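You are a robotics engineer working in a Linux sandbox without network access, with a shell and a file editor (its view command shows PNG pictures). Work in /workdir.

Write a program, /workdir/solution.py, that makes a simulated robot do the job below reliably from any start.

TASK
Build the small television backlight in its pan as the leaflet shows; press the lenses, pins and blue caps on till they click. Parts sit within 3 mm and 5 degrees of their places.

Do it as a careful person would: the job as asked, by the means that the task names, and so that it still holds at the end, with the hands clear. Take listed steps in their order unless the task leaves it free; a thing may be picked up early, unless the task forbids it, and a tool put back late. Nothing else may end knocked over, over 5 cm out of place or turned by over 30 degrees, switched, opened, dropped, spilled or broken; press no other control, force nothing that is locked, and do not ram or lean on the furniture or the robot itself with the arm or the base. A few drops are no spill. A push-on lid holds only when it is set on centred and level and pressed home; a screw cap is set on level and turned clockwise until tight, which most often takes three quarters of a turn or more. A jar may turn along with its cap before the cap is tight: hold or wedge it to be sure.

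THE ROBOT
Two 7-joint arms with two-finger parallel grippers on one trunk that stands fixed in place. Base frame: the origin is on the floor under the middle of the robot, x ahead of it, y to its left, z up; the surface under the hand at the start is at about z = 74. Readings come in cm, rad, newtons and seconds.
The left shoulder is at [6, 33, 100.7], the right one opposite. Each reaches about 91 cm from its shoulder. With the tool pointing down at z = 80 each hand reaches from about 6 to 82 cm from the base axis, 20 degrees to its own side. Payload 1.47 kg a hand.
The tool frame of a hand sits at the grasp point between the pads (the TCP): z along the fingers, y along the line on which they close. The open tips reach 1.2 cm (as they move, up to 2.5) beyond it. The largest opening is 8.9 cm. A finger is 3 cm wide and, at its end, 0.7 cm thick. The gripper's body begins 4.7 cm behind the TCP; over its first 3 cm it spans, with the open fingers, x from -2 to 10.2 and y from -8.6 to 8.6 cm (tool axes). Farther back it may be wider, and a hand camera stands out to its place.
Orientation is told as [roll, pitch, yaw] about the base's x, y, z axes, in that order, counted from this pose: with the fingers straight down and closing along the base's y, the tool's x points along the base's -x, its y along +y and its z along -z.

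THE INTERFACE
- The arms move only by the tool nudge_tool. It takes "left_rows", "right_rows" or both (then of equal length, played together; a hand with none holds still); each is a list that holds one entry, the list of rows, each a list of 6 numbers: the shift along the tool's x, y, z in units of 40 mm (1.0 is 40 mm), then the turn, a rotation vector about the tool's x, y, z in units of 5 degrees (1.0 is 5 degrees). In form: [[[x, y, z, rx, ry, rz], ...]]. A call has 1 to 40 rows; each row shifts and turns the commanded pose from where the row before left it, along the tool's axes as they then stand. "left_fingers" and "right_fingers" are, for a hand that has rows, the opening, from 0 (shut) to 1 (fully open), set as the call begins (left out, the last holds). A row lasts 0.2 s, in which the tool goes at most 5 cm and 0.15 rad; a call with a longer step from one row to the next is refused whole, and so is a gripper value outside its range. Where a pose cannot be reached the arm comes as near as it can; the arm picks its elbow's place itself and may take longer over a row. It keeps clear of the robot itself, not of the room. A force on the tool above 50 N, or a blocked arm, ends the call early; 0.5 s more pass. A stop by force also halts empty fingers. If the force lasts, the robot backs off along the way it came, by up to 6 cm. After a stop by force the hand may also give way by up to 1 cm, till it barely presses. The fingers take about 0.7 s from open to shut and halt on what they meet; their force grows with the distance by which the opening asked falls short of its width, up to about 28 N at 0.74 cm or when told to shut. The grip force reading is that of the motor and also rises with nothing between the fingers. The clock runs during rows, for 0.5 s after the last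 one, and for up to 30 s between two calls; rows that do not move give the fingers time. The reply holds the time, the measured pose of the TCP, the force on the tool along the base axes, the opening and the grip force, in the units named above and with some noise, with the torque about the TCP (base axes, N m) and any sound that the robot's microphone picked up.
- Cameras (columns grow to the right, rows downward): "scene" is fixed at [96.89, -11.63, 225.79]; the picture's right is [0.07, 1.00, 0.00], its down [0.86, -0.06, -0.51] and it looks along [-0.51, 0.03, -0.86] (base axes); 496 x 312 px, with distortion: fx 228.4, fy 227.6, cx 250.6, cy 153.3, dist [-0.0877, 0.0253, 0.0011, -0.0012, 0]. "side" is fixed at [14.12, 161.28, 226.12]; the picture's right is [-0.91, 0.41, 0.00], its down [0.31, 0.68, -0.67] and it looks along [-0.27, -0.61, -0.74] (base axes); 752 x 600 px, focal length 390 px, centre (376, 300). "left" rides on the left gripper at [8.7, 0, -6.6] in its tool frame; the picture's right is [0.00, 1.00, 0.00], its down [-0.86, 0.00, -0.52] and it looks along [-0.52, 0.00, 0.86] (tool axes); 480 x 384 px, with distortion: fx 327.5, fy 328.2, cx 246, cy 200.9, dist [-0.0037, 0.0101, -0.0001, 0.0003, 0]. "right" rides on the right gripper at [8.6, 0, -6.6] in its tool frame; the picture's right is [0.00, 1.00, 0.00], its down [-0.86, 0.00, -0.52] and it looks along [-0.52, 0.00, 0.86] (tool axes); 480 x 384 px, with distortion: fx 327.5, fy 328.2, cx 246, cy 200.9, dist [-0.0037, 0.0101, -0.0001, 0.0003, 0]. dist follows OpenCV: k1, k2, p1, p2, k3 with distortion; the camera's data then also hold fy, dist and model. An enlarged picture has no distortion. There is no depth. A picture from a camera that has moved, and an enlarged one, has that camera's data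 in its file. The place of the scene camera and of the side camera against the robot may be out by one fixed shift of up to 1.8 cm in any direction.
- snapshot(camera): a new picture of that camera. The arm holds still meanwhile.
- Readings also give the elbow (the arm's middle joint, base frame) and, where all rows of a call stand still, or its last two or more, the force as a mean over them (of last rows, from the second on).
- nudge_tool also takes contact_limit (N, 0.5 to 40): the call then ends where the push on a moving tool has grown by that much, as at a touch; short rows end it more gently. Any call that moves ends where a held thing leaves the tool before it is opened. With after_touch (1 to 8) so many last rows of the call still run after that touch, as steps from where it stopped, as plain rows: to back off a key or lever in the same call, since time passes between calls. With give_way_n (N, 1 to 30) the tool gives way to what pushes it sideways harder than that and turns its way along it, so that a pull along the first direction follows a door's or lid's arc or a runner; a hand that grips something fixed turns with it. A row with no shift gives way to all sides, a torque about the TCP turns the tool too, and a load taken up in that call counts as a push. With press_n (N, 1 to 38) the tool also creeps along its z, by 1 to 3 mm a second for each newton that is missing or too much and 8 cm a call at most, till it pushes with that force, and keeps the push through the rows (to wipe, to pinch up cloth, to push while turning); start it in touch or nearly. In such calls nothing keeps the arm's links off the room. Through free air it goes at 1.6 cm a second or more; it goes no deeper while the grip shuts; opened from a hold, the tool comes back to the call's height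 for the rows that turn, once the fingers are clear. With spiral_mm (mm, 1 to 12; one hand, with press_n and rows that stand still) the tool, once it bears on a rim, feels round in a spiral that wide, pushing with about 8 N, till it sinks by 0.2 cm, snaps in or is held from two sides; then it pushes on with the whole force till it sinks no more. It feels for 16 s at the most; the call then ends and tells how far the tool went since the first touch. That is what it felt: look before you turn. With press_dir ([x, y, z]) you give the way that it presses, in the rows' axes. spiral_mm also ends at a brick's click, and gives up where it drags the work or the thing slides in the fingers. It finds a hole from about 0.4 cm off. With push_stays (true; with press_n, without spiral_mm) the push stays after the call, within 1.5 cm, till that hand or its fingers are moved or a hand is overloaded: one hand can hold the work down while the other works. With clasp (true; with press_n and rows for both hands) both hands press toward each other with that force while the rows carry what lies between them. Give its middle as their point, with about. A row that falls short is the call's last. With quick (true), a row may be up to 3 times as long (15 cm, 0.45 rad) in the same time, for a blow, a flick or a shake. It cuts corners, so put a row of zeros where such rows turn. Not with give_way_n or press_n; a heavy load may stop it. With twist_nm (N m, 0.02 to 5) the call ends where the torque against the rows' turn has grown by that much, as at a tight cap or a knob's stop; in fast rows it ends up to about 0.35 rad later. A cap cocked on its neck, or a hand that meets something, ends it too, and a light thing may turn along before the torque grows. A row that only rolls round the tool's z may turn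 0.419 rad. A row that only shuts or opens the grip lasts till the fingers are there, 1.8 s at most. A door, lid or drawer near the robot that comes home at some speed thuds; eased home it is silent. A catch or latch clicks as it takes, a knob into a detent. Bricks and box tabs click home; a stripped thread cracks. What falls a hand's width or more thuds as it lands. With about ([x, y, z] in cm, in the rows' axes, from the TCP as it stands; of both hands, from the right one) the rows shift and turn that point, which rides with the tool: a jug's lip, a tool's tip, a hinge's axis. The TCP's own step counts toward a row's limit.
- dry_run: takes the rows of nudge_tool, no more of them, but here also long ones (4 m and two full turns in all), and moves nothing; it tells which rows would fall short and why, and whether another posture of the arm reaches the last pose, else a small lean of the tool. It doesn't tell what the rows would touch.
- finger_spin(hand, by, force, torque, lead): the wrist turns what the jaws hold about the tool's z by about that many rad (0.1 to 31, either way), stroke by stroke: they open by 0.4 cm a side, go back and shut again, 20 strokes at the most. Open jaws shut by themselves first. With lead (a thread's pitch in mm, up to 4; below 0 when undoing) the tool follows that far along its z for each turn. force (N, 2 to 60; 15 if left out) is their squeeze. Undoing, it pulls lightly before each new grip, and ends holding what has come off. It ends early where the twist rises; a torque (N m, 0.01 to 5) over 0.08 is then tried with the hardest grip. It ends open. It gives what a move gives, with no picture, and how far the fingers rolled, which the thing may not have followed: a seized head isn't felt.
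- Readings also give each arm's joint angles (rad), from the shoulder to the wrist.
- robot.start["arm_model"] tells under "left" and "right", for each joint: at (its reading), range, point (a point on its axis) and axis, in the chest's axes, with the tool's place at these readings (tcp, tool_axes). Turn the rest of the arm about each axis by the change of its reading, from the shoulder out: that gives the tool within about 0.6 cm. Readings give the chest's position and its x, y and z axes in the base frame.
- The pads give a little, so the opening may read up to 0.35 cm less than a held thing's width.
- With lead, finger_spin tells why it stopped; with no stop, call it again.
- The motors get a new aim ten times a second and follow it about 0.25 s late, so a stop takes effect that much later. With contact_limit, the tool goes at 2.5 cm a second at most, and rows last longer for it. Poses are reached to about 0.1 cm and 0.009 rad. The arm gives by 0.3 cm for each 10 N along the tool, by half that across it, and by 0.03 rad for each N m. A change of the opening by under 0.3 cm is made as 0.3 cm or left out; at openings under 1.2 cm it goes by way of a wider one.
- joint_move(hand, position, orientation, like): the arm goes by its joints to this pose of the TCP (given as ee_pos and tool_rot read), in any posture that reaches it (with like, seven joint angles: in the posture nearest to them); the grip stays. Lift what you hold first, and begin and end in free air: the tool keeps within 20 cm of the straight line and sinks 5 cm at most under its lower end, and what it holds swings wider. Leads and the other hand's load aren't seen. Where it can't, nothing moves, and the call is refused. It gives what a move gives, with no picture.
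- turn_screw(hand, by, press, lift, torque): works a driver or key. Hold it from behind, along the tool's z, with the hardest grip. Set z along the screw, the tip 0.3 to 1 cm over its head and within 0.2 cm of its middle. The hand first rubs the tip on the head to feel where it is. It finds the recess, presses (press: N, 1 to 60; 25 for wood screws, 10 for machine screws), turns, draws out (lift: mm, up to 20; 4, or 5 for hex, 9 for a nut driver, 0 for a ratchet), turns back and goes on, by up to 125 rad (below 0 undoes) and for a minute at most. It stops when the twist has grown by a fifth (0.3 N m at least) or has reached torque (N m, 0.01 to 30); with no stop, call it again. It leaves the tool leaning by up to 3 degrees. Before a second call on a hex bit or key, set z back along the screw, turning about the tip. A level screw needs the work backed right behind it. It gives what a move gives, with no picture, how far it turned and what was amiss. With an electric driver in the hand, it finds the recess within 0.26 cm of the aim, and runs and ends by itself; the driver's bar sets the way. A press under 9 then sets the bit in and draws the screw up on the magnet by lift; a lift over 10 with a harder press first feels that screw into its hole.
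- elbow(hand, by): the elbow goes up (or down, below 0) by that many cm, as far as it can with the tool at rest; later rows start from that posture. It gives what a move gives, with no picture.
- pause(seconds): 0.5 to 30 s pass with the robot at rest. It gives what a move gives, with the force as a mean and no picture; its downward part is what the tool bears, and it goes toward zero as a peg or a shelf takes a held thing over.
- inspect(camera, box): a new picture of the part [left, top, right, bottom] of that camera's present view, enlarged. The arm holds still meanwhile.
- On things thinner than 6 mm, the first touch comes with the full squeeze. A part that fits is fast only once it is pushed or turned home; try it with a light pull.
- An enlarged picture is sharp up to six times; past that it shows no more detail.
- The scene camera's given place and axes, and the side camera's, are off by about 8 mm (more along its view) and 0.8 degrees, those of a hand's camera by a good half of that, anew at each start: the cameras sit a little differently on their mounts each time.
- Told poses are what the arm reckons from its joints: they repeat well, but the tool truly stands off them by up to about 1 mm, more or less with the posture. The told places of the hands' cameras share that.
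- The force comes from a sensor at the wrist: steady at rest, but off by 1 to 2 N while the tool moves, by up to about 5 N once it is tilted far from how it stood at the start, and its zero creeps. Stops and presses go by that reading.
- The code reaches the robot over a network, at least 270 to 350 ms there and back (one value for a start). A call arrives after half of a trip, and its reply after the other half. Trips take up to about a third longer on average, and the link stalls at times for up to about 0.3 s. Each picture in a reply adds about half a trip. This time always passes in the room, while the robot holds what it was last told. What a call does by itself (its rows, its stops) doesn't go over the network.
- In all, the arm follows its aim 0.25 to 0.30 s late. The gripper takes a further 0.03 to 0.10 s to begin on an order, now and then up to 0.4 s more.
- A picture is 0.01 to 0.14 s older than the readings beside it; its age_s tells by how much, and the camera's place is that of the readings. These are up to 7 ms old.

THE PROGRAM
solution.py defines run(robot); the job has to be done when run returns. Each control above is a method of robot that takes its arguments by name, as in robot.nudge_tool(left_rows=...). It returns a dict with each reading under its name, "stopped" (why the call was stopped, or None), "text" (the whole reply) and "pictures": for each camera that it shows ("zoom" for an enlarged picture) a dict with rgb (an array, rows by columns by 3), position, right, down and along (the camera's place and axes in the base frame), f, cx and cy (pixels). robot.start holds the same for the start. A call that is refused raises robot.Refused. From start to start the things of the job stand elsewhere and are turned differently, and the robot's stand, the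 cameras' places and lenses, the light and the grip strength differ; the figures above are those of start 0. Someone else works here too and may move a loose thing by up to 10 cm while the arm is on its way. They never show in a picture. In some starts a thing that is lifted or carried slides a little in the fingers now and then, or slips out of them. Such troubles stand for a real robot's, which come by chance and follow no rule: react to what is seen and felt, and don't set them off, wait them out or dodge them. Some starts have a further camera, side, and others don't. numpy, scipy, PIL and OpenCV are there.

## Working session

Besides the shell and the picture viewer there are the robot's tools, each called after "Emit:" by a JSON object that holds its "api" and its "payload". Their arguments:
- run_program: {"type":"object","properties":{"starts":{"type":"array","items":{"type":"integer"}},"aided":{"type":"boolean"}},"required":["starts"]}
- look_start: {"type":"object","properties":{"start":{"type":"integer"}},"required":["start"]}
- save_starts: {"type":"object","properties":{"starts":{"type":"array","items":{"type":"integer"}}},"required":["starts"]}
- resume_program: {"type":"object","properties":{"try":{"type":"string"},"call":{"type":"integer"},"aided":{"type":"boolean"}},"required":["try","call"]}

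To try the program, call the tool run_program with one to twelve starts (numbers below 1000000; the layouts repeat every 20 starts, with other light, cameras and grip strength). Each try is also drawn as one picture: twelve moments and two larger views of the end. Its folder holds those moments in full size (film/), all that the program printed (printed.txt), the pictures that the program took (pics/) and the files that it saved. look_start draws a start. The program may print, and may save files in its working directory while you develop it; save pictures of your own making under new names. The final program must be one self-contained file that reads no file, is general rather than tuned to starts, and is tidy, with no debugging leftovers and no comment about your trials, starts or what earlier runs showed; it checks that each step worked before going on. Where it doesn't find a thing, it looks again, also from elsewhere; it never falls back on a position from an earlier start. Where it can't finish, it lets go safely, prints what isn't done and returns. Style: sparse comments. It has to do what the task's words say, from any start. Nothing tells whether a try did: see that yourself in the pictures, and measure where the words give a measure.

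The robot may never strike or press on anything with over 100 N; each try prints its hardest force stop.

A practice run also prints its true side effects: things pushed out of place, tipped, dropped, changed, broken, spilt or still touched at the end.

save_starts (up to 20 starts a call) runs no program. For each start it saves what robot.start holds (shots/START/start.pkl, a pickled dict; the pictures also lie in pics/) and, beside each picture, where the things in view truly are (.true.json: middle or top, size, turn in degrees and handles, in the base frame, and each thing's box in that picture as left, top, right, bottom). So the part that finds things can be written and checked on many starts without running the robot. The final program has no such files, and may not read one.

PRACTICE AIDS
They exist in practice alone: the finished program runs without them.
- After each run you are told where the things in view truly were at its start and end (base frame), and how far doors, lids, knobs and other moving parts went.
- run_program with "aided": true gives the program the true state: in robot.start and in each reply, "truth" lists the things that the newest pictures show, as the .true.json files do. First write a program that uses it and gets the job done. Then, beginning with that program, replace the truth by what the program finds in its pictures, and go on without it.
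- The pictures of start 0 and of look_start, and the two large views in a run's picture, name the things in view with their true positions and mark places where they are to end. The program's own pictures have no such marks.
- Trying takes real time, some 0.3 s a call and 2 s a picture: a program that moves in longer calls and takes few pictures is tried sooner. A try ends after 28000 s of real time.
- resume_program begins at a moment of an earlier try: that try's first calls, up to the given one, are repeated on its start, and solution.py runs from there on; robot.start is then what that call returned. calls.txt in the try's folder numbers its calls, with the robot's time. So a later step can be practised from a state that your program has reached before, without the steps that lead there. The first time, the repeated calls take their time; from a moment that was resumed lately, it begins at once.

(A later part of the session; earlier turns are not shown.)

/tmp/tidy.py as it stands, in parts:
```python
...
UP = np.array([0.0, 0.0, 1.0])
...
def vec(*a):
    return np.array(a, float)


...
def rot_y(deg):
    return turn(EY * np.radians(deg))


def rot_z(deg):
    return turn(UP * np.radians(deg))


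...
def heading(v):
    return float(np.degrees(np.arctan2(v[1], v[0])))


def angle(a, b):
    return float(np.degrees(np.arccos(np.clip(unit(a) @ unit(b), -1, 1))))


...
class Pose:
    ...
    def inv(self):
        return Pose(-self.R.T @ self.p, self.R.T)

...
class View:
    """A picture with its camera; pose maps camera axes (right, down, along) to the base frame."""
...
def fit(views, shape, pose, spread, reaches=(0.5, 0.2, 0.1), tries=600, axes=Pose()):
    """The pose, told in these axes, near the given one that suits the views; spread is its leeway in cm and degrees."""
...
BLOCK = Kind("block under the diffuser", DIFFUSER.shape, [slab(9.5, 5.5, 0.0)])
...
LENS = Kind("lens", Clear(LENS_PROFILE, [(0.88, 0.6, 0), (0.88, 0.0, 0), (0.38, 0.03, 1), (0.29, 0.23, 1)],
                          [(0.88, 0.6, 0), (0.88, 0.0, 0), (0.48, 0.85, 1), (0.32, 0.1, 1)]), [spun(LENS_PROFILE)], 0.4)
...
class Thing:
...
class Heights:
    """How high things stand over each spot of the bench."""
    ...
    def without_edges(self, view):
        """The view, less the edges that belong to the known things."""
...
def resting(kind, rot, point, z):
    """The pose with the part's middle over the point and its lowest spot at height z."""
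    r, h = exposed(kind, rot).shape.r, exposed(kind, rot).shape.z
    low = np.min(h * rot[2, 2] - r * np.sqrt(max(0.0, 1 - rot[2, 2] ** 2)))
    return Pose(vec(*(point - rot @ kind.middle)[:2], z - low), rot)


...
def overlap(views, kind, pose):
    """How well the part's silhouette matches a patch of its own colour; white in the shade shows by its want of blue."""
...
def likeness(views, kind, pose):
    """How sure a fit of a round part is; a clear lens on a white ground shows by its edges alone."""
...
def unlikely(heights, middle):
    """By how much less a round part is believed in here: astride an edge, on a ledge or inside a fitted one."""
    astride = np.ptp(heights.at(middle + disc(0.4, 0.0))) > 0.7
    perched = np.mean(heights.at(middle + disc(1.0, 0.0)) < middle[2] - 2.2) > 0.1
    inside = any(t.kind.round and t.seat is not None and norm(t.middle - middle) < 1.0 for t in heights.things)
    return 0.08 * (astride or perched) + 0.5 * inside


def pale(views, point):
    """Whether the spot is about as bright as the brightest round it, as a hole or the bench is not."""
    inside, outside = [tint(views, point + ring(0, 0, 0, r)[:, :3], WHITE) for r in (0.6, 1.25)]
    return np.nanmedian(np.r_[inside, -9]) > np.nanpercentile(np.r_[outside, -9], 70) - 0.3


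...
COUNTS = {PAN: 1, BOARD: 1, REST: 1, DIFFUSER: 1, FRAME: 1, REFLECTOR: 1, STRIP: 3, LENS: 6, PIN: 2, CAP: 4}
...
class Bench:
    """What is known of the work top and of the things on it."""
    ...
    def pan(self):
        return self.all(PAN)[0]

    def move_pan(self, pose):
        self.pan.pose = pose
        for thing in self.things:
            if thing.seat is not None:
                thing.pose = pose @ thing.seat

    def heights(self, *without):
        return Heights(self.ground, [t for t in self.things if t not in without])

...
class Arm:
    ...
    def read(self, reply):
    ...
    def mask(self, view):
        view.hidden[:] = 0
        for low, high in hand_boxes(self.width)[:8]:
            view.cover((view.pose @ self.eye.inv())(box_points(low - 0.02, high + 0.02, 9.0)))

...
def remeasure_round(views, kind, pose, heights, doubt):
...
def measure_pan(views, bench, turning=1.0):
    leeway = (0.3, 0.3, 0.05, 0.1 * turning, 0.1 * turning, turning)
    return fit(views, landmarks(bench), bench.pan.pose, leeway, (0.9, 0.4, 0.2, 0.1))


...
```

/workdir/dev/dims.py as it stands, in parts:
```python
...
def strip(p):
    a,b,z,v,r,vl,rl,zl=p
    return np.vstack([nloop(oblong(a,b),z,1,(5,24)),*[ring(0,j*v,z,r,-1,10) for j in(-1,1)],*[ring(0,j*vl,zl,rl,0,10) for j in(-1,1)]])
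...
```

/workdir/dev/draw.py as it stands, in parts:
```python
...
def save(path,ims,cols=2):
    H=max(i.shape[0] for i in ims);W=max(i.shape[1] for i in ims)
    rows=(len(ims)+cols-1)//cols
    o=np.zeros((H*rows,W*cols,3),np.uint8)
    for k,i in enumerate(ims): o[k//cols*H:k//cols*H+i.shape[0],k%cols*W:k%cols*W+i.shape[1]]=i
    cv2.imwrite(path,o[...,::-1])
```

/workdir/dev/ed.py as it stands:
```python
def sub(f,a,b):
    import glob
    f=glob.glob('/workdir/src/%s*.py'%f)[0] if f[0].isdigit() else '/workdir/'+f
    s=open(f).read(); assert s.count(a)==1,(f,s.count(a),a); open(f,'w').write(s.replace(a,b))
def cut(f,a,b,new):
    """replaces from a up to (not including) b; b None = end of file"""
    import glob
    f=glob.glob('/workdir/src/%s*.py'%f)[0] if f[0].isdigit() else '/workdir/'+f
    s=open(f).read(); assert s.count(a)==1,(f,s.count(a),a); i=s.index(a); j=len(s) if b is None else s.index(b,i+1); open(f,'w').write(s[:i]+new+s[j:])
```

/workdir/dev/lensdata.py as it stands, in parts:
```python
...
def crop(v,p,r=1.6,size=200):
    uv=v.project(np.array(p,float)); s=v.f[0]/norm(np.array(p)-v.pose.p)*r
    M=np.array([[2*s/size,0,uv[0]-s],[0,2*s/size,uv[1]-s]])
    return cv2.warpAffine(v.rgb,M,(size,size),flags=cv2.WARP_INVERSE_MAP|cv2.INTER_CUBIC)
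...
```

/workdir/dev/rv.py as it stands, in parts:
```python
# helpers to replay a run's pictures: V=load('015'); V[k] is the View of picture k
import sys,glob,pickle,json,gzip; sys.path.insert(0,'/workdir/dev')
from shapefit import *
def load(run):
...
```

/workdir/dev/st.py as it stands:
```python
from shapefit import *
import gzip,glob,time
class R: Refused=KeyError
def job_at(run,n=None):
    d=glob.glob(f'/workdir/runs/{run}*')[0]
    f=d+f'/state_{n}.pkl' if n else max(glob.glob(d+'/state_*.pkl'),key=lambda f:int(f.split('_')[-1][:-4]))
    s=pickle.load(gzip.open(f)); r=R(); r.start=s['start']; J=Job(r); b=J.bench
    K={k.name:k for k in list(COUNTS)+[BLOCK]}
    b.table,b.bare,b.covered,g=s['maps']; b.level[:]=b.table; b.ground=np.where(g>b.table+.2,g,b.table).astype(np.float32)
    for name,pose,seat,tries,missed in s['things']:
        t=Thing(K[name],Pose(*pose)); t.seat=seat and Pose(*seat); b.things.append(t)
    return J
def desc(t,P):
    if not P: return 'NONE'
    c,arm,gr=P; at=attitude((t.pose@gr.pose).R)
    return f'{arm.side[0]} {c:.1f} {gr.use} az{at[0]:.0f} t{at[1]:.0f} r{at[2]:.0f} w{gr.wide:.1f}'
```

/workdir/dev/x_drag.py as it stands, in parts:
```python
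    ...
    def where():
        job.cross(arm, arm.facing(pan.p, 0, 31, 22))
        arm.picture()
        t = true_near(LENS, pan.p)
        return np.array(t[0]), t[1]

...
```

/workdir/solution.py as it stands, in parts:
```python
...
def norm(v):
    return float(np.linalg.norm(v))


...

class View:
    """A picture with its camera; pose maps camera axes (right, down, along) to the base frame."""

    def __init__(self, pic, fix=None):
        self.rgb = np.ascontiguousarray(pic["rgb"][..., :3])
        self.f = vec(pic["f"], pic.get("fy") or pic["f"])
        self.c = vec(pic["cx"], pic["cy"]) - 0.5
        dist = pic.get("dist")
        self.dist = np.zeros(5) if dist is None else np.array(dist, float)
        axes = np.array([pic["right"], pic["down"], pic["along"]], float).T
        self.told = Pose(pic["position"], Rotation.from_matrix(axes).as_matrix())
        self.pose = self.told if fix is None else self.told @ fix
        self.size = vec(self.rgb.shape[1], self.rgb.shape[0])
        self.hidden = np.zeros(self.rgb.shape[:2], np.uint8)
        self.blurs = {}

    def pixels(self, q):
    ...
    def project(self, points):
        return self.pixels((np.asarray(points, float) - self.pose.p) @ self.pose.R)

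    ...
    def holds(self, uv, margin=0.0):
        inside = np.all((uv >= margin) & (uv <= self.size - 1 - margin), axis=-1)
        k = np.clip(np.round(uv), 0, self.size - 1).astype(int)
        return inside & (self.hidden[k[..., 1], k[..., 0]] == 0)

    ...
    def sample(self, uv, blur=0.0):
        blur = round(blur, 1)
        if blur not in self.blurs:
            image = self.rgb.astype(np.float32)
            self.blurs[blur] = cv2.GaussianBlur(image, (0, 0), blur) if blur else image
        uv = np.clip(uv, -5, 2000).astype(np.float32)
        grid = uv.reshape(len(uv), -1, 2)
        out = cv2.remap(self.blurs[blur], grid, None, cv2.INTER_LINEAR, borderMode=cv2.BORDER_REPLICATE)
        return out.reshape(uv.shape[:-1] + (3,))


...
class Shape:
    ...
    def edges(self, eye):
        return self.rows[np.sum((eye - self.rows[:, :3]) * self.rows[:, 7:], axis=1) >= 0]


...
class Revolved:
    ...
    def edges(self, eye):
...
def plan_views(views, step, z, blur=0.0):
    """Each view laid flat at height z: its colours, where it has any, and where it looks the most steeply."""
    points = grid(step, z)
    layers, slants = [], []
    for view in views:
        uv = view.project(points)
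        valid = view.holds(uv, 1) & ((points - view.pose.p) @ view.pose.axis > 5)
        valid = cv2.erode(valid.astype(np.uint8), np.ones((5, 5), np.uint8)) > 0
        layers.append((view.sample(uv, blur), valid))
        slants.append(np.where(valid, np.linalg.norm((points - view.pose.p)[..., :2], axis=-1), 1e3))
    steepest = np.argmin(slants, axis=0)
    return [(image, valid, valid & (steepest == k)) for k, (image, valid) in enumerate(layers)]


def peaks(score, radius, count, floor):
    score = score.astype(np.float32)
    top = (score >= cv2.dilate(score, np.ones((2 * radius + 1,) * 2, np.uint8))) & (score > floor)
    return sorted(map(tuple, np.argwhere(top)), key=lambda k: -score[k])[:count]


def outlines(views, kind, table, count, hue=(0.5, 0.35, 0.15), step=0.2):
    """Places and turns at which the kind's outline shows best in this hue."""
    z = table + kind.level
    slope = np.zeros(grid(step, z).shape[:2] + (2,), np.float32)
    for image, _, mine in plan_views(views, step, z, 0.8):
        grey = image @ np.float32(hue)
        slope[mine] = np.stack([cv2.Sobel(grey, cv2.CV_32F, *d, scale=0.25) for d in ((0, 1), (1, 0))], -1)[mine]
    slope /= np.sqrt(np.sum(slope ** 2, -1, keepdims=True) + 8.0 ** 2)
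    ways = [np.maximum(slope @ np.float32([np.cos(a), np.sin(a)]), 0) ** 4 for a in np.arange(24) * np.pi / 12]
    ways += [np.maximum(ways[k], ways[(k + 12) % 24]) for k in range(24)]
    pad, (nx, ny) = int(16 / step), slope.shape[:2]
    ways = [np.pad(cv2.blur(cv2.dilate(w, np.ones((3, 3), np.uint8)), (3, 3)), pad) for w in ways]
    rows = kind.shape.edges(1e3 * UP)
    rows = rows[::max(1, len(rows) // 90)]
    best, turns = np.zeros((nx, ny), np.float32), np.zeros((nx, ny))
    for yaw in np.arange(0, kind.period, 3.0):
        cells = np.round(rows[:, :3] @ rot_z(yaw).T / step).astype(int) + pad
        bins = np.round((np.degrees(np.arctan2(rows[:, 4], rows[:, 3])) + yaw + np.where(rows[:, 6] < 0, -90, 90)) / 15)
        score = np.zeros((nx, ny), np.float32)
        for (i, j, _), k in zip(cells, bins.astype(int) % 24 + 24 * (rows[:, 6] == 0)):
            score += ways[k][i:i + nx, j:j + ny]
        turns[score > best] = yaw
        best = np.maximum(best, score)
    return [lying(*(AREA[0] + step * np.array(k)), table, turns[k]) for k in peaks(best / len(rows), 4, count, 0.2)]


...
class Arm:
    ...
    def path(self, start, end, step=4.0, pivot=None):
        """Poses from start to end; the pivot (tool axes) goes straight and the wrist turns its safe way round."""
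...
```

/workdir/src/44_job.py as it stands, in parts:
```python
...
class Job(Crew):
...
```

View /workdir/out/m.png

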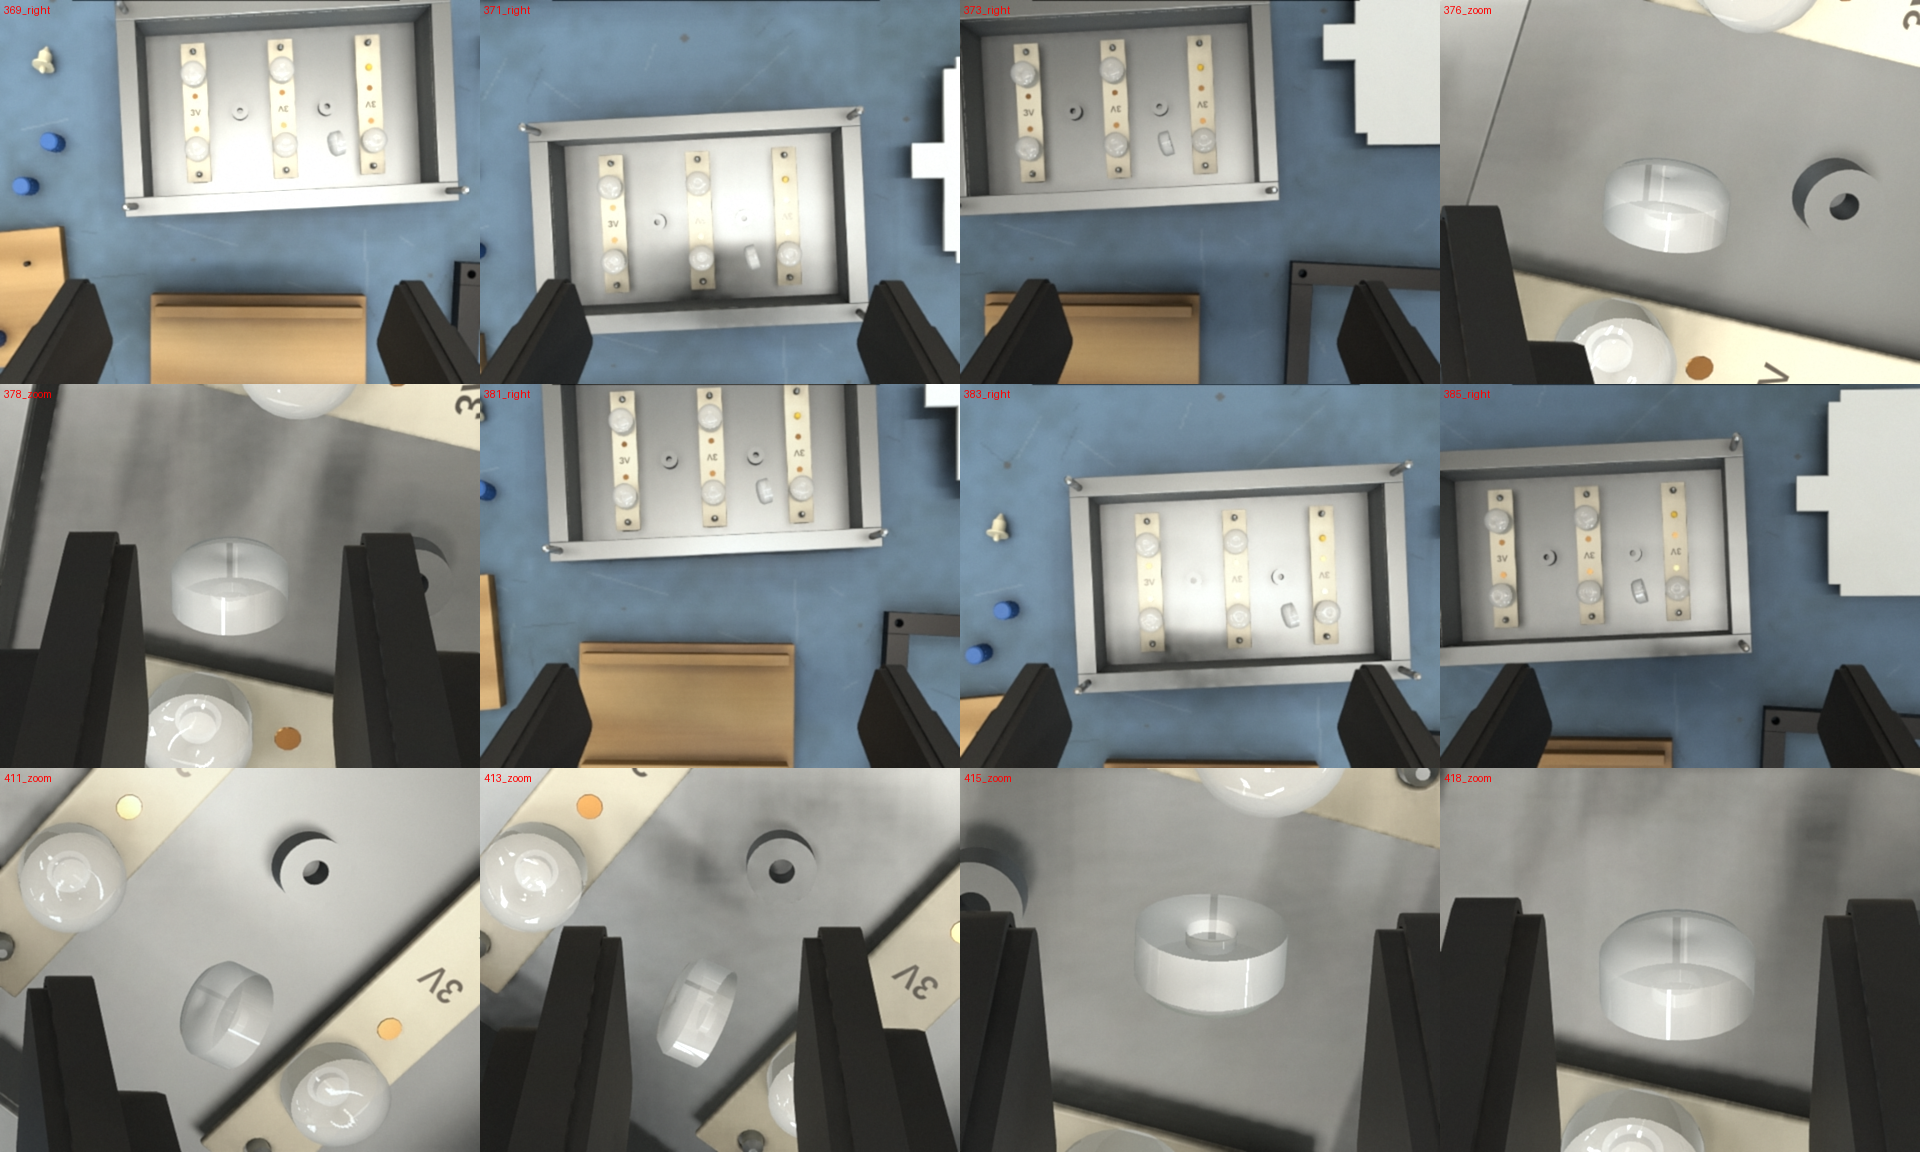

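```bash
cd /workdir && cat src/42_measure.py; grep -n "LENS" src/24_parts.py; grep -n "def exposed" -A12 src/24_parts.py; ls runs/042_start200/ | head -5; ls dev
```

```text
def has_hole(views, pose):
    """Whether the end of a cap that shows best is its open one, and which end that is (0 or 1)."""
    ends = [(view, end) for view in views for end in (0, 1)]
    view, end = max(ends, key=lambda e: (2 * e[1] - 1) * pose.axis @ unit(e[0].pose.p - pose.p))
    inner, outer = [tint([view], pose(ring(0, 0, 1.19 * end, r)[:, :3]), vec(0.2, 0.4, 0.4)) for r in (0.17, 0.48)]
    return np.isfinite(inner + outer).any() and np.nanmedian(outer) - np.nanmean(inner) > 0.15, end


def remeasure(thing, heights, doubt=0.0):
    """The thing's pose in its close views, or None if it isn't where it was; doubt lets a poorer match pass."""
    kind, views, pose = thing.kind, thing.views, thing.pose
    if kind.round:
        return remeasure_round(views, kind, pose, heights, doubt)
    if kind is STRIP:
        return remeasure_strip(views, pose, heights)
    leeway = (0.5, 0.5, 0.1, 0.5, 0.5, 2) if thing.lost_at is None else (0.5, 0.5, 0.3, 3, 3, 2)
    found = fit(views, kind.shape, pose, leeway, (1.0, 0.4, 0.15, 0.1))
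    print("      large", round(found.score, 2), found.p, angle(found.axis, UP))  # DEV
    found = levelled(views, kind, kind.shape, found, heights)
    return found if found.score > (0.68 if kind is not FRAME and thing.lost_at is None else 0.45) else None


def bearing_height(heights, kind, pose):
    """The height of what a round part rests on."""
    points = pose(exposed(kind, pose.R).solid[::9])
    levels = np.percentile(heights.at(points), (25, 50, 75), method="nearest")
    return float(min(levels, key=lambda z: abs(z - points[:, 2].min())))


def remeasure_round(views, kind, pose, heights, doubt):
    middle = pose(exposed(kind, pose.R).middle)
    for view in views:
        view.hidden |= heights.shade(view, middle[2] + 0.45)
    shown = lambda view: np.mean(view.holds(view.project(pose(kind.solid[::9]))))
    views = [view for view in sorted(views[::-1], key=lambda v: -round(shown(v), 1)) if shown(view) > 0.4] or views
    views = [heights.without_edges(view) if kind is LENS else view for view in views]
    found = None
    for shift in np.vstack([np.zeros(3), ring(0, 0, 0, 0.7, n=6)[:, :3], ring(0, 0, 0, 1.5, n=8)[:, :3]]):
        if found is None or found.score < (0.62 if norm(shift) < 1 else 0.52):
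            other = fit_round(views, kind, middle + shift, bearing_height(heights, kind, pose.shifted(shift)), pose)
            other.score -= unlikely(heights, other(kind.middle)) * (kind is LENS)
            found = other if found is None or other.score > found.score else found
    lean = min(RESTS[kind], key=lambda rest: abs(rest[0] - angle(found.axis, UP)))[0]
    rested = resting(kind, rot_z(heading(found.axis)) @ rot_y(lean), found(kind.middle), bearing_height(heights, kind, found))
    rested = fit(views, exposed(kind, rested.R).shape, rested, (0.1, 0.1, 0.03, 0, 0, 5), (0.2, 0.1), 120)
    rested.score = likeness(views, kind, rested) - unlikely(heights, rested(kind.middle)) * (kind is LENS)
    print("      round", round(found.score, 2), round(angle(found.axis, UP)), round(rested.score, 2), found(kind.middle), rested(kind.middle))  # DEV
    found = rested if rested.score > found.score - 0.04 else found
    if found.score < (0.5 - 0.4 * doubt if kind is LENS else 0.48 - doubt):
        return None
    if kind is CAP:
        hole, end = has_hole(views, found)
        if hole == bool(end):
            return overturned(found, Pose(1.19 * UP, rot_x(180)))
    return found


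def remeasure_strip(views, pose, heights):
    for view in views:
        view.hidden |= heights.shade(view, pose(STRIP.hull)[:, 2].max() + 0.2)
    pose = pose if pose.axis[2] > 0 else overturned(pose)
    starts = [pose] + [Pose(pose.p + dz * UP, aim_strip(pose) @ rot_x(roll)) for dz in (-0.6, 0, 0.6) for roll in (-25, 0, 25)]
    starts += [pose @ Pose(u * EX) for u in (-1.2, 1.2)]
    fits = [fit(views, STRIP_FRONT, start, (0.3, 0.3, 0.3, 7, 7, 2), (0.6, 0.3, 0.15, 0.08), 300) for start in starts]
    found = max(fits, key=lambda f: f.score + 0.1 * lit(views, f))
    print("      strip", round(found.score, 2), lit(views, found), found.p, angle(found.axis, UP))  # DEV
    if shows_back(views, found):
        found = fit(views, STRIP_BACK, found, (0.1, 0.1, 0.2, 5, 2, 1), (0.3, 0.15, 0.08), 300)
        print("      back", round(found.score, 2), found.p, angle(found.axis, UP))  # DEV
        return grounded(overturned(levelled(views, STRIP, STRIP_BACK, found, heights, 0.14)), heights) if found.score > 0.5 else None
    found = levelled(views, STRIP, STRIP_FRONT, found, heights)
    return grounded(found, heights) if found.score > (0.72, 0.5, 0.35)[lit(views, found)] else None


def grounded(pose, heights):
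    """A strip's pose, lowered a little so that it bears on what is under it."""
    points = pose(STRIP.outside)
    gaps = points[:, 2] - heights.at(points)
    gaps = np.sort(gaps[gaps > -0.35])
    if len(gaps) > 50 and gaps[4] < 0.45:
        print("      grounded", round(gaps[4], 2))  # DEV
        pose.p[2] -= max(gaps[4], min(0.0, points[:, 2].min() - heights.z.min()))
    return pose


def levelled(views, kind, shape, pose, heights, gap=0.0):
    """The pose lying level, this gap over what is under it, if that suits the views about as well."""
    bases = set(gap + np.percentile(heights.at(pose(kind.underside)), (20, 60, 94), method="nearest"))
    fits = [fit(views, shape, lying(*pose.p[:2], z, pose.yaw), (0.2, 0.2, 0, 0, 0, 1), (0.5, 0.2, 0.08), 300)
            for z in bases if abs(z - pose.p[2]) < 0.7]
    best = max(fits, key=lambda f: f.score, default=pose)
    print("      level", round(best.score, 2), best.p)  # DEV
    if best.score > pose.score - 0.08:
        return best
    if angle(pose.axis, UP) < 4 and abs(best.p[2] - pose.p[2]) < 0.25:
        pose.p[2], pose.R = best.p[2], rot_z(pose.yaw)
    return pose


def aim_strip(pose):
    """The strip's axes without its roll about its length."""
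    along = pose.R[:, 0]
    return rot_z(heading(along)) @ rot_y(angle(along, UP) - 90)


def landmarks(bench):
    """The edges by which the pan is placed, as far as it is built."""
    fitted = lambda kind: [t for t in bench.all(kind) if t.seat is not None]
    if fitted(FRAME):
        return Shape(moved(FRAME.shape.rows, fitted(FRAME)[0].seat))
    if fitted(DIFFUSER):
        return Shape(moved(DIFFUSER.shape.rows, fitted(DIFFUSER)[0].seat))
    if fitted(REFLECTOR):
        return Shape(loop(oblong(11.27, 7.27), RIM), *[ring(u, v, SOCKET, 0.21, -1, 16) for u, v in SOCKETS])
    covered = [t.seat.p[0] for t in fitted(STRIP)]
    return Shape(RIM_EDGES, BED_EDGES[[all(abs(u - c) > 1.2 for c in covered) for u in BED_EDGES[:, 0]]])


def shroud(view, kind, pose):
    """Leaves out of the view what the part hides."""
    bars = [((-11.4, v - 0.8), (11.4, v + 0.8)) for v in (-6.6, 6.6)] + [((u - 0.8, -7.4), (u + 0.8, 7.4)) for u in (-10.6, 10.6)]
    plates = [((-11.1, -7.1), (11.1, 7.1)), ((-13.3, -1.2), (13.3, 1.2))]
    low, high = kind.hull.min(0), kind.hull.max(0)
    for a, b in {FRAME: bars, DIFFUSER: plates}.get(kind, [(low[:2], high[:2])]):
        points = pose(box_points(vec(*a, low[2]), vec(*b, high[2]), 1.0))
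        ahead = points[(points - view.pose.p) @ view.pose.axis > 1.0]
        if len(ahead):
            view.cover(ahead)


def measure_hold(view, kind, hold):
    """How the part sits in the hand: as it was taken, unless another pose suits the view clearly better."""
    wide = {LENS: (0.3, 0.04, 0.05, 0, 0, 0), STRIP: (0.4, 0.15, 0.4, 4, 8, 3)}.get(kind, (0.3, 0.04, 0.3, 1, 10, 1) if kind.round else (0.4, 0.3, 0.3, 3, 3, 2))
    held = kind.shape
    if kind is STRIP:
        held = STRIP_FRONT if (view.tool @ hold).axis[2] > 0 else Shape(moved(STRIP_BACK.rows, OVERTURN))
    elif kind in (LENS, CAP):
        held = Shape(held.edges((view.tool @ hold).inv()(view.pose.p)))
    loose = fit([view], held, hold, wide, (0.7, 0.35, 0.15, 0.07), axes=view.tool)
    level = Pose(view.tool.p)
    start = level.inv() @ view.tool @ hold
    firm = fit([view], held, start, (0.1, 0.1, 0, 0, 0, 0 if kind.round else 1), (0.3, 0.15, 0.07), axes=level)
    print("      hold firm %.2f" % firm.score, firm.p - start.p, round(wrap(firm.yaw - start.yaw), 2), "loose %.2f" % loose.score, view.tool.R @ (loose.p - hold.p), np.degrees(rotvec_of(loose.R @ hold.R.T)))  # DEV
    end_on = kind is CAP and abs(start.axis @ unit(view.pose.p - view.tool(hold.p))) > 0.98
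    return loose if loose.score > firm.score + 0.09 + 0.2 * end_on else view.tool.inv() @ level @ firm


def measure_pan(views, bench, turning=1.0):
    leeway = (0.3, 0.3, 0.05, 0.1 * turning, 0.1 * turning, turning)
    return fit(views, landmarks(bench), bench.pan.pose, leeway, (0.9, 0.4, 0.2, 0.1))


def measure_seat(view, bench, kind, seat):
    """The seat as placed by what lies right at it."""
    if kind is LENS:
        strip = min((t.seat for t in bench.all(STRIP)), key=lambda s: norm(s.p - (bench.pan.pose.inv() @ seat).p))
        marks = moved(STRIP.shape.rows, seat.inv() @ bench.pan.pose @ strip)
        marks = np.vstack([marks[np.abs(marks[:, 1]) < 3], ring(0, 0, 0.1, 0.245, 0, 30)])
    elif kind is PIN:
        marks = ring(0, 0, 0, 0.21, -1, 24)
    else:
        return seat
    found = fit([view], Shape(marks), seat, (0.08, 0.08, 0, 0, 0, 0), (0.25, 0.1))
    print("      seat %.2f" % found.score, found.p - seat.p)  # DEV
    return found if found.score > 0.4 else seat
108:LENS_PROFILE = [(0.88, 0.0), (0.88, 0.6), (0.72, 0.79)]
109:LENS = Kind("lens", Clear(LENS_PROFILE, [(0.88, 0.6, 0), (0.88, 0.0, 0), (0.38, 0.03, 1), (0.29, 0.23, 1)],
110:                          [(0.88, 0.6, 0), (0.88, 0.0, 0), (0.48, 0.85, 1), (0.32, 0.1, 1)]), [spun(LENS_PROFILE)], 0.4)
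120:def exposed(kind, rot):
121-    """What shows of a part: an upright pin hangs in a gap by its flange."""
122-    if kind is PIN and abs(rot[2, 2]) > 0.97:
123-        return PIN_HEAD if rot[2, 2] > 0 else PIN_FOOT
124-    return kind
calls.txt
cams.pkl
film
film.png
measured.pkl
a.py
boardfit.py
calib_right.pkl
close.py
data.py
dims.py
draw.py
ed.py
fing0.py
fing1.py
fing2.py
flats.py
hm.py
holds.py
large.pkl
lensdata.py
mm.py
mosaic.py
mounts.py
mx.py
p_close.py
p_comp.py
p_dev.py
p_drop.py
p_flat.py
p_led.py
p_lim.py
p_ramp.py
pan0.py
pan1.py
press.py
presses.py
rv.py
seated.py
shapefit.py
slides.py
slips.py
st.py
stats.py
t_203.py
t_203b.py
t_208.py
t_back.py
t_bench.py
t_cap.py
t_col.py
t_disc.py
t_edge.py
t_feat.py
t_find.py
t_l2.py
t_lane.py
t_large.py
t_lens.py
t_mem.py
t_pan.py
t_pb.py
t_pin.py
t_plan.py
t_rest.py
t_rings.py
t_round.py
t_s1.py
t_s2.py
t_score.py
t_search.py
t_small.py
t_spots.py
t_strips.py
t_turn.py
t_x.py
t_y.py
thin.py
x_drag.py
```

```bash
cd /workdir && cat dev/lensdata.py dev/t_l2.py | head -90; cat > dev/t_230.py <<'E'
import sys, json, glob, time, pickle, numpy as np
from PIL import Image
exec('\n'.join(open(f).read() for f in sorted(glob.glob('/workdir/src/*.py'))))
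np.set_printoptions(precision=2,suppress=True,linewidth=190)
D='/workdir/runs/048_start230/pics/'
def pic(f):
    d=json.load(open(f[:-3]+'json')); d['rgb']=np.array(Image.open(f).convert('RGB')); return d
class R: Refused=KeyError
r=R(); r.start=pickle.load(open('/workdir/shots/10/start.pkl','rb'))
J=Job(r); b=J.bench; arm={a.side:a for a in J.arms}
things,b.bare,b.covered,b.ground,fx=pickle.load(open('/tmp/b230.pkl','rb'))
K={k.name:k for k in list(COUNTS)+[BLOCK]}
for n,p,Rr,s in things:
    t=Thing(K[n],Pose(p,Rr)); t.seat=s and Pose(*s); b.things.append(t)
for s,a in arm.items(): a.fix=Pose(*fx[s])
def view(n,side='right',width=2.8):
    a=arm[side]; a.width=width; v=View(pic(glob.glob(D+'%d_*.png'%n)[0]),a.fix); v.tool=v.told@a.mount.inv(); a.mask(v); return v
b.move_pan(measure_pan([view(371,width=8.9),view(383,width=8.9)],b)); print(b.pan.pose.p,b.pan.pose.yaw)
H=b.heights()
if __name__=='__main__':
  for ns,ws in (((376,378),(2.8,2.8)),((411,413),(2.8,2.8)),((411,413,415),(2.8,2.8,2.8)),((413,415,418),(2.8,2.8,2.8))):
    vs=[view(n,width=w) for n,w in zip(ns,ws)]
    pose=resting(LENS,rot_z(105)@rot_y(90),vec(70.4,-16.5,75.2),74.3)
    f=remeasure_round(vs,LENS,pose,H,0.0)
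    print(ns,f and (f(LENS.middle),angle(f.axis,UP),heading(f.axis),f.score))
    vs=[H.without_edges(v) for v in vs]
    for az in (105,-75):
        pose=resting(LENS,rot_z(az)@rot_y(90),vec(70.4,-16.5,75.2),74.3)
        g=fit(vs,LENS.shape,pose,(0.15,0.15,0.1,3,3,8),(0.45,0.2,0.1),300)
        print('   ',az,g(LENS.middle),round(angle(g.axis,UP)),round(heading(g.axis)),'score %.2f allround %.2f overlap %.2f'%(g.score,g.all_round,overlap(vs,LENS,g)),pale(vs,g(LENS.middle)),likeness(vs,LENS,g),unlikely(H,g(LENS.middle)))
E
cd dev; OMP_NUM_THREADS=1 python3 t_230.py
```

```text
from rv import *
def samples(pattern,kind='lens'):
    out=[]
    for d in sorted(glob.glob('/workdir/runs/'+pattern)):
        try: M=pickle.load(open(d+'/measured.pkl','rb'))
        except Exception: continue
        V=load(d.split('/')[-1])
        for name,ks,p0,found,t,others in M:
            if name==kind and t and norm(np.array(t[0])-p0[0])<1.6: out.append(dict(run=d.split('/')[-1],V=V,ks=ks,p0=Pose(*p0),found=found and Pose(*found),t=t,others=others))
    return out
def crop(v,p,r=1.6,size=200):
    uv=v.project(np.array(p,float)); s=v.f[0]/norm(np.array(p)-v.pose.p)*r
    M=np.array([[2*s/size,0,uv[0]-s],[0,2*s/size,uv[1]-s]])
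    return cv2.warpAffine(v.rgb,M,(size,size),flags=cv2.WARP_INVERSE_MAP|cv2.INTER_CUBIC)
if __name__=='__main__':
    S=samples('024*'); ims=[]
    for sel in ([s for s in S if s['t'][1]==180],[s for s in S if s['t'][1]==0 and s['t'][0][2]<75.3][:5],[s for s in S if s['t'][1]==0 and s['t'][0][2]>75.3][::6]):
        for s in sel:
            for k in s['ks'][-2:]:
                im=crop(s['V'][k],s['t'][0]); cv2.putText(im,'%s %d t%d'%(s['run'][-2:],k,s['t'][1]),(2,14),0,.5,(255,0,0),1); ims.append(im)
    save('/workdir/out/m.png',ims,6); print(len(S),len(ims))
from st import *
J=job_at('025_start82',118); B=J.bench; t=B.loose(STRIP)[0]; seats=J.free_seats(STRIP)
print([(o.kind.name,o.pose.p.round(1)) for o in B.things if o.kind in (PIN,CAP)])
for i in range(5):
    t0=time.time(); P=J.plan(t,seats); print(t.pose.p,t.pose.yaw,desc(t,P))
    if P: break
    D=plan_drag(J.arms,B,t,seats); print('  drag',round(D[0],1),D[2].side,attitude(D[3].R),'%.0fs'%(time.time()-t0))
    t.stops.append(t.middle); t.pose=D[1][int(.9*len(D[1]))]@t.pose
[ 73.09 -12.78  74.12] 93.00358236206549
      round 0.48 70 0.46 [ 70.56 -16.82  75.29] [ 70.54 -16.72  75.31]
(376, 378) None
    105 [ 70.48 -16.53  75.36] 90 107 score 0.38 allround 0.25 overlap 0.80 True 0.41563003488429384 0.0
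    -75 [ 70.53 -16.72  75.32] 90 -73 score 0.35 allround 0.30 overlap 0.83 True 0.4571254547186849 0.0
      round 0.58 90 0.58 [ 70.46 -16.54  75.32] [ 70.46 -16.54  75.31]
(411, 413) (array([ 70.46, -16.54,  75.31]), 90.0, 106.89954973390306, np.float64(0.5801596046025994))
    105 [ 70.46 -16.54  75.31] 90 107 score 0.49 allround 0.45 overlap 0.48 True 0.5799834665306985 0.0
    -75 [ 70.52 -16.68  75.35] 90 -73 score 0.37 allround 0.32 overlap 0.50 True 0.47074254402882476 0.0
      round 0.52 90 0.52 [ 70.46 -16.53  75.33] [ 70.46 -16.53  75.33]
(411, 413, 415) (array([ 70.46, -16.53,  75.33]), 90.0, 106.54172689138828, np.float64(0.5231567015546057))
    105 [ 70.46 -16.53  75.33] 90 107 score 0.42 allround 0.38 overlap 0.53 True 0.5224338614264286 0.0
    -75 [ 70.5  -16.69  75.33] 90 -74 score 0.36 allround 0.30 overlap 0.54 True 0.4516429226360425 0.0
      round 0.5 90 0.5 [ 70.46 -16.54  75.36] [ 70.46 -16.54  75.36]
(413, 415, 418) (array([ 70.46, -16.54,  75.36]), 90.0, 106.41790858339604, np.float64(0.5010704956748417))
    105 [ 70.46 -16.54  75.36] 90 106 score 0.41 allround 0.35 overlap 0.68 True 0.5003431498243156 0.0
    -75 [ 70.5  -16.7   75.36] 90 -74 score 0.36 allround 0.28 overlap 0.66 True 0.4401336000815902 0.0
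```

```bash
cd /workdir && cat > /tmp/e1.py <<'E'
import sys; sys.path.insert(0,'/workdir/dev')
from ed import *
sub('20','''class View:
''','''@functools.lru_cache(16)
def blurred(view, blur):
    image = view.rgb.astype(np.float32)
    return cv2.GaussianBlur(image, (0, 0), blur) if blur else image


class View:
''')
sub('20','''        self.blurs = {}
''','''        self.original = copy.copy(self)
''')
cut('20','''        blur = round(blur, 1)''','''        uv = np.clip(uv, -5''','')
sub('20','''cv2.remap(self.blurs[blur], grid''','''cv2.remap(blurred(self.original, round(blur, 1)), grid''')
cut('26','''    layers, slants = [], []''','''def peaks''','''    layers, least, steepest = [], np.full(points.shape[:2], 1e3), 0
    for k, view in enumerate(views):
        uv = view.project(points)
        valid = view.holds(uv, 1) & ((points - view.pose.p) @ view.pose.axis > 5)
        valid = cv2.erode(valid.astype(np.uint8), np.ones((5, 5), np.uint8)) > 0
        layers.append((view.sample(uv, blur), valid))
        slant = np.where(valid, np.linalg.norm((points - view.pose.p)[..., :2], axis=-1), 1e3)
        steepest, least = np.where(slant < least, k, steepest), np.minimum(slant, least)
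    return [(image, valid, valid & (steepest == k)) for k, (image, valid) in enumerate(layers)]


''')
cut('26','''    ways = [np.maximum(slope @''','''    pad, (nx, ny)''','''    ways = [np.uint8(255 * np.maximum(slope @ np.float32([np.cos(a), np.sin(a)]), 0) ** 4 + 0.5) for a in np.arange(24) * np.pi / 12]
    ways += [np.maximum(ways[k], ways[(k + 12) % 24]) for k in range(24)]
''')
sub('26','''    best, turns = np.zeros((nx, ny), np.float32), np.zeros((nx, ny))''','''    best, turns = np.zeros((nx, ny), np.uint16), np.zeros((nx, ny))''')
sub('26','''        score = np.zeros((nx, ny), np.float32)
''','''        score = np.zeros_like(best)
''')
sub('26','''peaks(best / len(rows), 4, count, 0.2)''','''peaks(best / (255.0 * len(rows)), 4, count, 0.2)''')
E
python3 /tmp/e1.py; ./tidy.sh; cp solution.py /tmp/sol_new.py; cd dev; cat > t_same.py <<'E'
import sys, json, glob, time, pickle, numpy as np
from PIL import Image
def load(f):
    ns={}; exec(open(f).read(),ns); return ns
A,B=load('/tmp/sol_048.py'),load('/tmp/sol_new.py')
def pic(f):
    d=json.load(open(f[:-3]+'json')); d['rgb']=np.array(Image.open(f).convert('RGB')); return d
for run in (222,231,239):
    files=[f for f in sorted(glob.glob('/workdir/runs/048_start%d/pics/*.png'%run)) if not f.split('/')[-1].startswith('000') and 'zoom' not in f][:10]
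    for kind,count in (('PAN',16),('FRAME',16),('REFLECTOR',16),('STRIP',12),('BOARD',16)):
        res=[]
        for N in (A,B):
            t0=time.time(); res.append([tuple(np.round([*p.p[:2],p.yaw],1)) for p in N['outlines']([N['View'](pic(f)) for f in files],N[kind],74.0,count)]); res.append(round(time.time()-t0,1))
        print(run,kind,len(res[0]),len(res[2]),len(set(res[0])&set(res[2])),res[0][:3]==res[2][:3],res[1],res[3], len(B[kind].shape.edges(1e3*B['UP'])))
E
(OMP_NUM_THREADS=1 python3 t_same.py > /tmp/same.txt 2>&1 &) ; OMP_NUM_THREADS=1 timeout 500 python3 t_mem.py /tmp/sol_new.py; cat /tmp/same.txt; cat rv.py
```

```text
2571 solution.py
unused ['_', '__call__', '__matmul__', 'run']
undefined ['Rotation', 'copy', 'cv2', 'functools', 'itertools', 'np', 'setback', 'trouble']
put_back {'thing'}
longest 161
import (104, 105)
left True
right True
pan 1 (226, 226) 1
peg board 1 (226, 226) 2
strip rest 1 (230, 229) 3
diffuser 1 (230, 229) 4
frame 1 (230, 230) 5
reflector 1 (230, 230) 6
strip 3 (245, 245) 10
lens 6 (245, 245) 10
pin 2 (245, 245) 17
cap 3 (245, 245) 18
surveyed (245, 245)
search 13 (246, 245) 30 [(array([ 71.        , -16.4       ,  74.69000305]), 0.6015596934910894)]

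strip 0 7052 (249, 248)
lens 0 1584 (249, 249)
lens 90 946 (250, 250)
pin 106 862 (251, 250)
pin 105 856 (252, 251)
pin 38 1358 (253, 253)
cap 0 2016 (254, 254)
cap 90 936 (255, 254)
frame 0 480 (255, 254)
222 PAN 16 16 16 True 0.8 0.6 692
222 FRAME 16 16 16 True 0.8 0.6 498
222 REFLECTOR 16 16 16 True 0.9 0.6 394
222 STRIP 12 12 12 False 1.1 0.7 144
222 BOARD 16 16 15 True 1.2 0.7 276
231 PAN 16 16 15 True 0.8 0.6 692
231 FRAME 16 16 16 True 0.8 0.6 498
231 REFLECTOR 16 16 16 True 0.8 0.6 394
231 STRIP 12 12 12 True 1.0 0.6 144
231 BOARD 16 16 16 True 1.1 0.7 276
239 PAN 16 16 15 True 0.8 0.6 692
239 FRAME 16 16 16 True 0.8 0.6 498
239 REFLECTOR 16 16 16 True 0.8 0.5 394
239 STRIP 12 12 12 True 1.0 0.6 144
239 BOARD 16 16 16 True 1.1 0.6 276
# helpers to replay a run's pictures: V=load('015'); V[k] is the View of picture k
import sys,glob,pickle,json,gzip; sys.path.insert(0,'/workdir/dev')
from shapefit import *
def load(run):
    d=glob.glob(f'/workdir/runs/{run}*')[0]
    fs=[f for f in sorted(glob.glob(d+'/pics/*.png'),key=lambda f:int(f.split('/')[-1].split('_')[0])) if '/000_' not in f]
    class L(dict):
        def __missing__(s,k):
            _,side,pose,tool,f,c,dist,width=[c for c in cams if c[0]==k][0][:8]
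            last=[c for c in cams if c[1]==side][-1]; P=Pose(*tool)@Pose(*last[3]).inv()@Pose(*last[2]); pose=(P.p,P.R); R=pose[1]
            v=View(dict(rgb=cv2.imread(fs[k-1-skip])[...,::-1],f=f[0],fy=f[1],cx=c[0]+.5,cy=c[1]+.5,dist=dist,position=pose[0],right=R[:,0],down=R[:,1],along=R[:,2]))
            v.tool=Pose(*tool); v.width=width; v.side=side
            for low,high in hand_boxes(width)[:8]: v.cover(v.tool(box_points(low-.02,high+.02,9.0)))
            s[k]=v; return v
    cams=pickle.load(open(d+'/cams.pkl','rb')); skip=cams[-1][0]-len(fs)
    o=L(); o.dir=d; o.n=cams[-1][0]; return o
def sheet(run,ks,cols=3,scale=1.0,out='/workdir/out/m.png'):
    V=load(run); ims=[]
    for k in ks:
        im=cv2.resize(V[k].rgb,None,fx=scale,fy=scale,interpolation=cv2.INTER_AREA if scale<1 else cv2.INTER_CUBIC); cv2.putText(im,str(k),(4,16),0,.55,(255,0,0),2); ims.append(im)
    save(out,ims,cols)
if __name__=='__main__':
    a=sys.argv; ks=[]
    for t in a[4:]: ks+=list(range(int(t.split('-')[0]),int(t.split('-')[-1])+1))
    sheet(a[1],ks,int(a[2]),float(a[3]))
```

```bash
cd /workdir && cat > /tmp/e1.py <<'E'
import sys; sys.path.insert(0,'/workdir/dev')
from ed import *
sub('20','''@functools.lru_cache(16)
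def blurred(view, blur):
    image = view.rgb.astype(np.float32)
    return cv2.GaussianBlur(image, (0, 0), blur) if blur else image
''','''class Blurs:
    """Softened copies of a picture; only the latest ones of all pictures are kept."""

    def __init__(self, rgb):
        self.rgb = rgb

    @functools.lru_cache(16)
    def by(self, blur):
        image = self.rgb.astype(np.float32)
        return cv2.GaussianBlur(image, (0, 0), blur) if blur else image
''')
sub('20','''        self.original = copy.copy(self)
''','''        self.blurs = Blurs(self.rgb)
''')
sub('20','blurred(self.original, round(blur, 1))','self.blurs.by(round(blur, 1))')
sub('42','''    found = rested if rested.score > found.score - 0.04 else found
''','''    found = rested if rested.score > found.score - 0.04 else found
    print("      patch", round(overlap(views, kind, found), 2), round(found.score, 2), pale(views, found(kind.middle)))  # DEV
''')
E
python3 /tmp/e1.py; cd dev; cat > t_rej.py <<'E'
from lensdata import *
import io,contextlib,time
K={k.name:k for k in list(COUNTS)+[BLOCK]}
S=[]
for d in sorted(glob.glob('/workdir/runs/0[234]*'))[::-1]:
    try: M=pickle.load(open(d+'/measured.pkl','rb'))
    except Exception: continue
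    for name,ks,p0,found,t,others in M:
        if name=='lens' and found is None: S.append((d.split('/')[-1],ks,Pose(*p0),t,others))
print(len(S)); part=int(sys.argv[1]); ims=[]; t0=time.time()
for run,ks,p0,t,others in S[part::2]:
    if time.time()-t0>130: break
    try:
        V=load(run); vs=[V[k] for k in ks]
    except Exception as e: continue
    H=Heights(Bench(74.0).level,[Thing(K[n],Pose(*p)) for n,p in others])
    o=io.StringIO()
    with contextlib.redirect_stdout(o): f=remeasure_round(vs,LENS,p0,H,1.0)
    L=o.getvalue().split('\n'); print(run,ks,L[0].strip(),'|',L[1].strip(),t,flush=True)
    im=crop(vs[-1],f(LENS.middle),2.0,240); cv2.putText(im,run[:3]+run[9:]+' '+L[1].strip()[6:],(2,14),0,.45,(255,0,0),1); ims.append(im)
save('/workdir/out/rej%d.png'%part,ims,6)
E
export OMP_NUM_THREADS=1; python3 t_rej.py 0 > /tmp/r0.txt 2>&1 & python3 t_rej.py 1 > /tmp/r1.txt 2>&1; wait; cat /tmp/r0.txt /tmp/r1.txt; python3 - <<'E'
from PIL import Image
a,b=[Image.open('/workdir/out/rej%d.png'%k) for k in (0,1)]
M=Image.new('RGB',(max(a.width,b.width),a.height+b.height)); M.paste(a,(0,0)); M.paste(b,(0,a.height)); M.save('/workdir/out/m.png')
E
```

```text
75
040_start162 [137, 138] round 0.43 89 0.4 [58.79  29.223 76.505] [58.681 29.26  76.113] | patch 0.12 0.4 True ([67.1, 0.2, 75.3], 0, -127.0)
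039_start143 [68, 69] round 0.23 85 0.22 [ 65.833 -45.158  75.098] [ 65.791 -45.101  74.898] | patch 0.03 0.22 True ([66.8, -46.5, 74.9], 90, -3.0)
031_start109 [68, 69] round 0.3 98 0.26 [ 68.795 -20.443  75.057] [ 68.93  -20.452  75.166] | patch 0.18 0.3 True ([66.7, -19.6, 75.3], 0, -108.0)
031_start103 [70, 71] round 0.47 113 0.35 [70.795 -6.807 75.079] [70.787 -6.895 75.182] | patch 0.43 0.47 False ([69.2, -3.2, 74.8], 0, 161.0)
027_start89 [130, 131] round 0.29 100 0.28 [70.145  6.267 74.767] [70.125  6.373 74.953] | patch 0.05 0.28 True ([66.9, -6.6, 75.3], 0, -119.0)
027_start89 [140, 141] round 0.32 62 0.21 [ 49.786 -18.212  74.682] [ 49.791 -18.106  75.623] | patch 0.49 0.32 True ([66.5, -19.4, 75.3], 0, -106.0)
027_start89 [150, 151, 152] round 0.39 88 0.39 [ 69.695 -13.872  75.303] [ 69.688 -13.822  75.206] | patch 0.48 0.39 True ([66.7, -13.1, 75.3], 0, -107.0)
027_start89 [167, 168] round 0.29 121 0.23 [56.444 -4.75  75.625] [56.472 -4.766 75.664] | patch 0.0 0.29 True ([66.9, -6.6, 75.3], 0, -119.0)
027_start89 [178, 179] round 0.38 76 0.24 [ 68.412 -28.638  75.376] [ 68.477 -28.495  74.885] | patch 0.16 0.38 True ([64.1, -22.1, 75.0], 160, -85.0)
027_start83 [115, 116] round 0.42 98 0.33 [72.082 -1.133 75.057] [72.118 -1.328 75.596] | patch 0.16 0.42 True ([74.2, -1.5, 75.3], 0, -101.0)
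75
039_start143 [60, 61] round 0.32 74 0.27 [ 64.504 -45.414  74.763] [ 64.517 -45.453  74.866] | patch 0.42 0.32 True ([64.5, -46.2, 74.4], 180, 80.0)
036_start130 [143, 144] round 0.51 0 0.5 [ 59.995 -23.58   74.371] [ 59.995 -23.573  74.379] | patch 0.49 0.5 True ([64.6, -20.8, 74.4], 0, -73.0)
031_start109 [75, 76] round 0.31 94 0.3 [ 68.987 -20.037  75.45 ] [ 68.994 -19.991  75.584] | patch 0.25 0.3 True ([66.4, -21.3, 75.3], 72, -101.0)
027_start89 [97, 98] round 0.25 56 0.23 [52.142 -7.37  75.65 ] [52.147 -7.363 75.651] | patch 0.12 0.23 True ([66.4, -11.4, 75.3], 90, 139.0)
027_start89 [135, 136] round 0.31 59 0.25 [ 57.325 -13.431  76.498] [ 57.124 -13.363  75.668] | patch 0.29 0.31 True ([66.7, -13.1, 75.3], 0, -107.0)
027_start89 [145, 146] round 0.33 42 0.23 [ 64.928 -32.607  75.088] [ 65.133 -32.697  74.367] | patch 0.03 0.33 True ([66.7, -13.1, 75.3], 0, -107.0)
027_start89 [162, 163] round 0.61 160 0.48 [ 64.032 -22.102  75.076] [ 64.122 -22.09   74.758] | patch 0.19 0.61 True ([64.1, -22.1, 75.0], 160, -85.0)
027_start89 [172, 173, 174] round 0.41 96 0.35 [ 72.532 -19.513  75.045] [ 72.557 -19.542  75.572] | patch 0.66 0.41 True ([64.1, -22.1, 75.0], 160, -85.0)
027_start83 [108, 109] round 0.61 17 0.57 [67.813  0.824 75.21 ] [67.791  0.709 74.719] | patch 0.3 0.61 True ([67.9, 0.8, 74.8], 0, -97.0)
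027_start83 [122, 123] round 0.36 101 0.33 [72.069 -1.392 75.246] [72.001 -1.515 75.584] | patch 0.58 0.33 True ([74.2, -1.5, 75.3], 0, -101.0)
```

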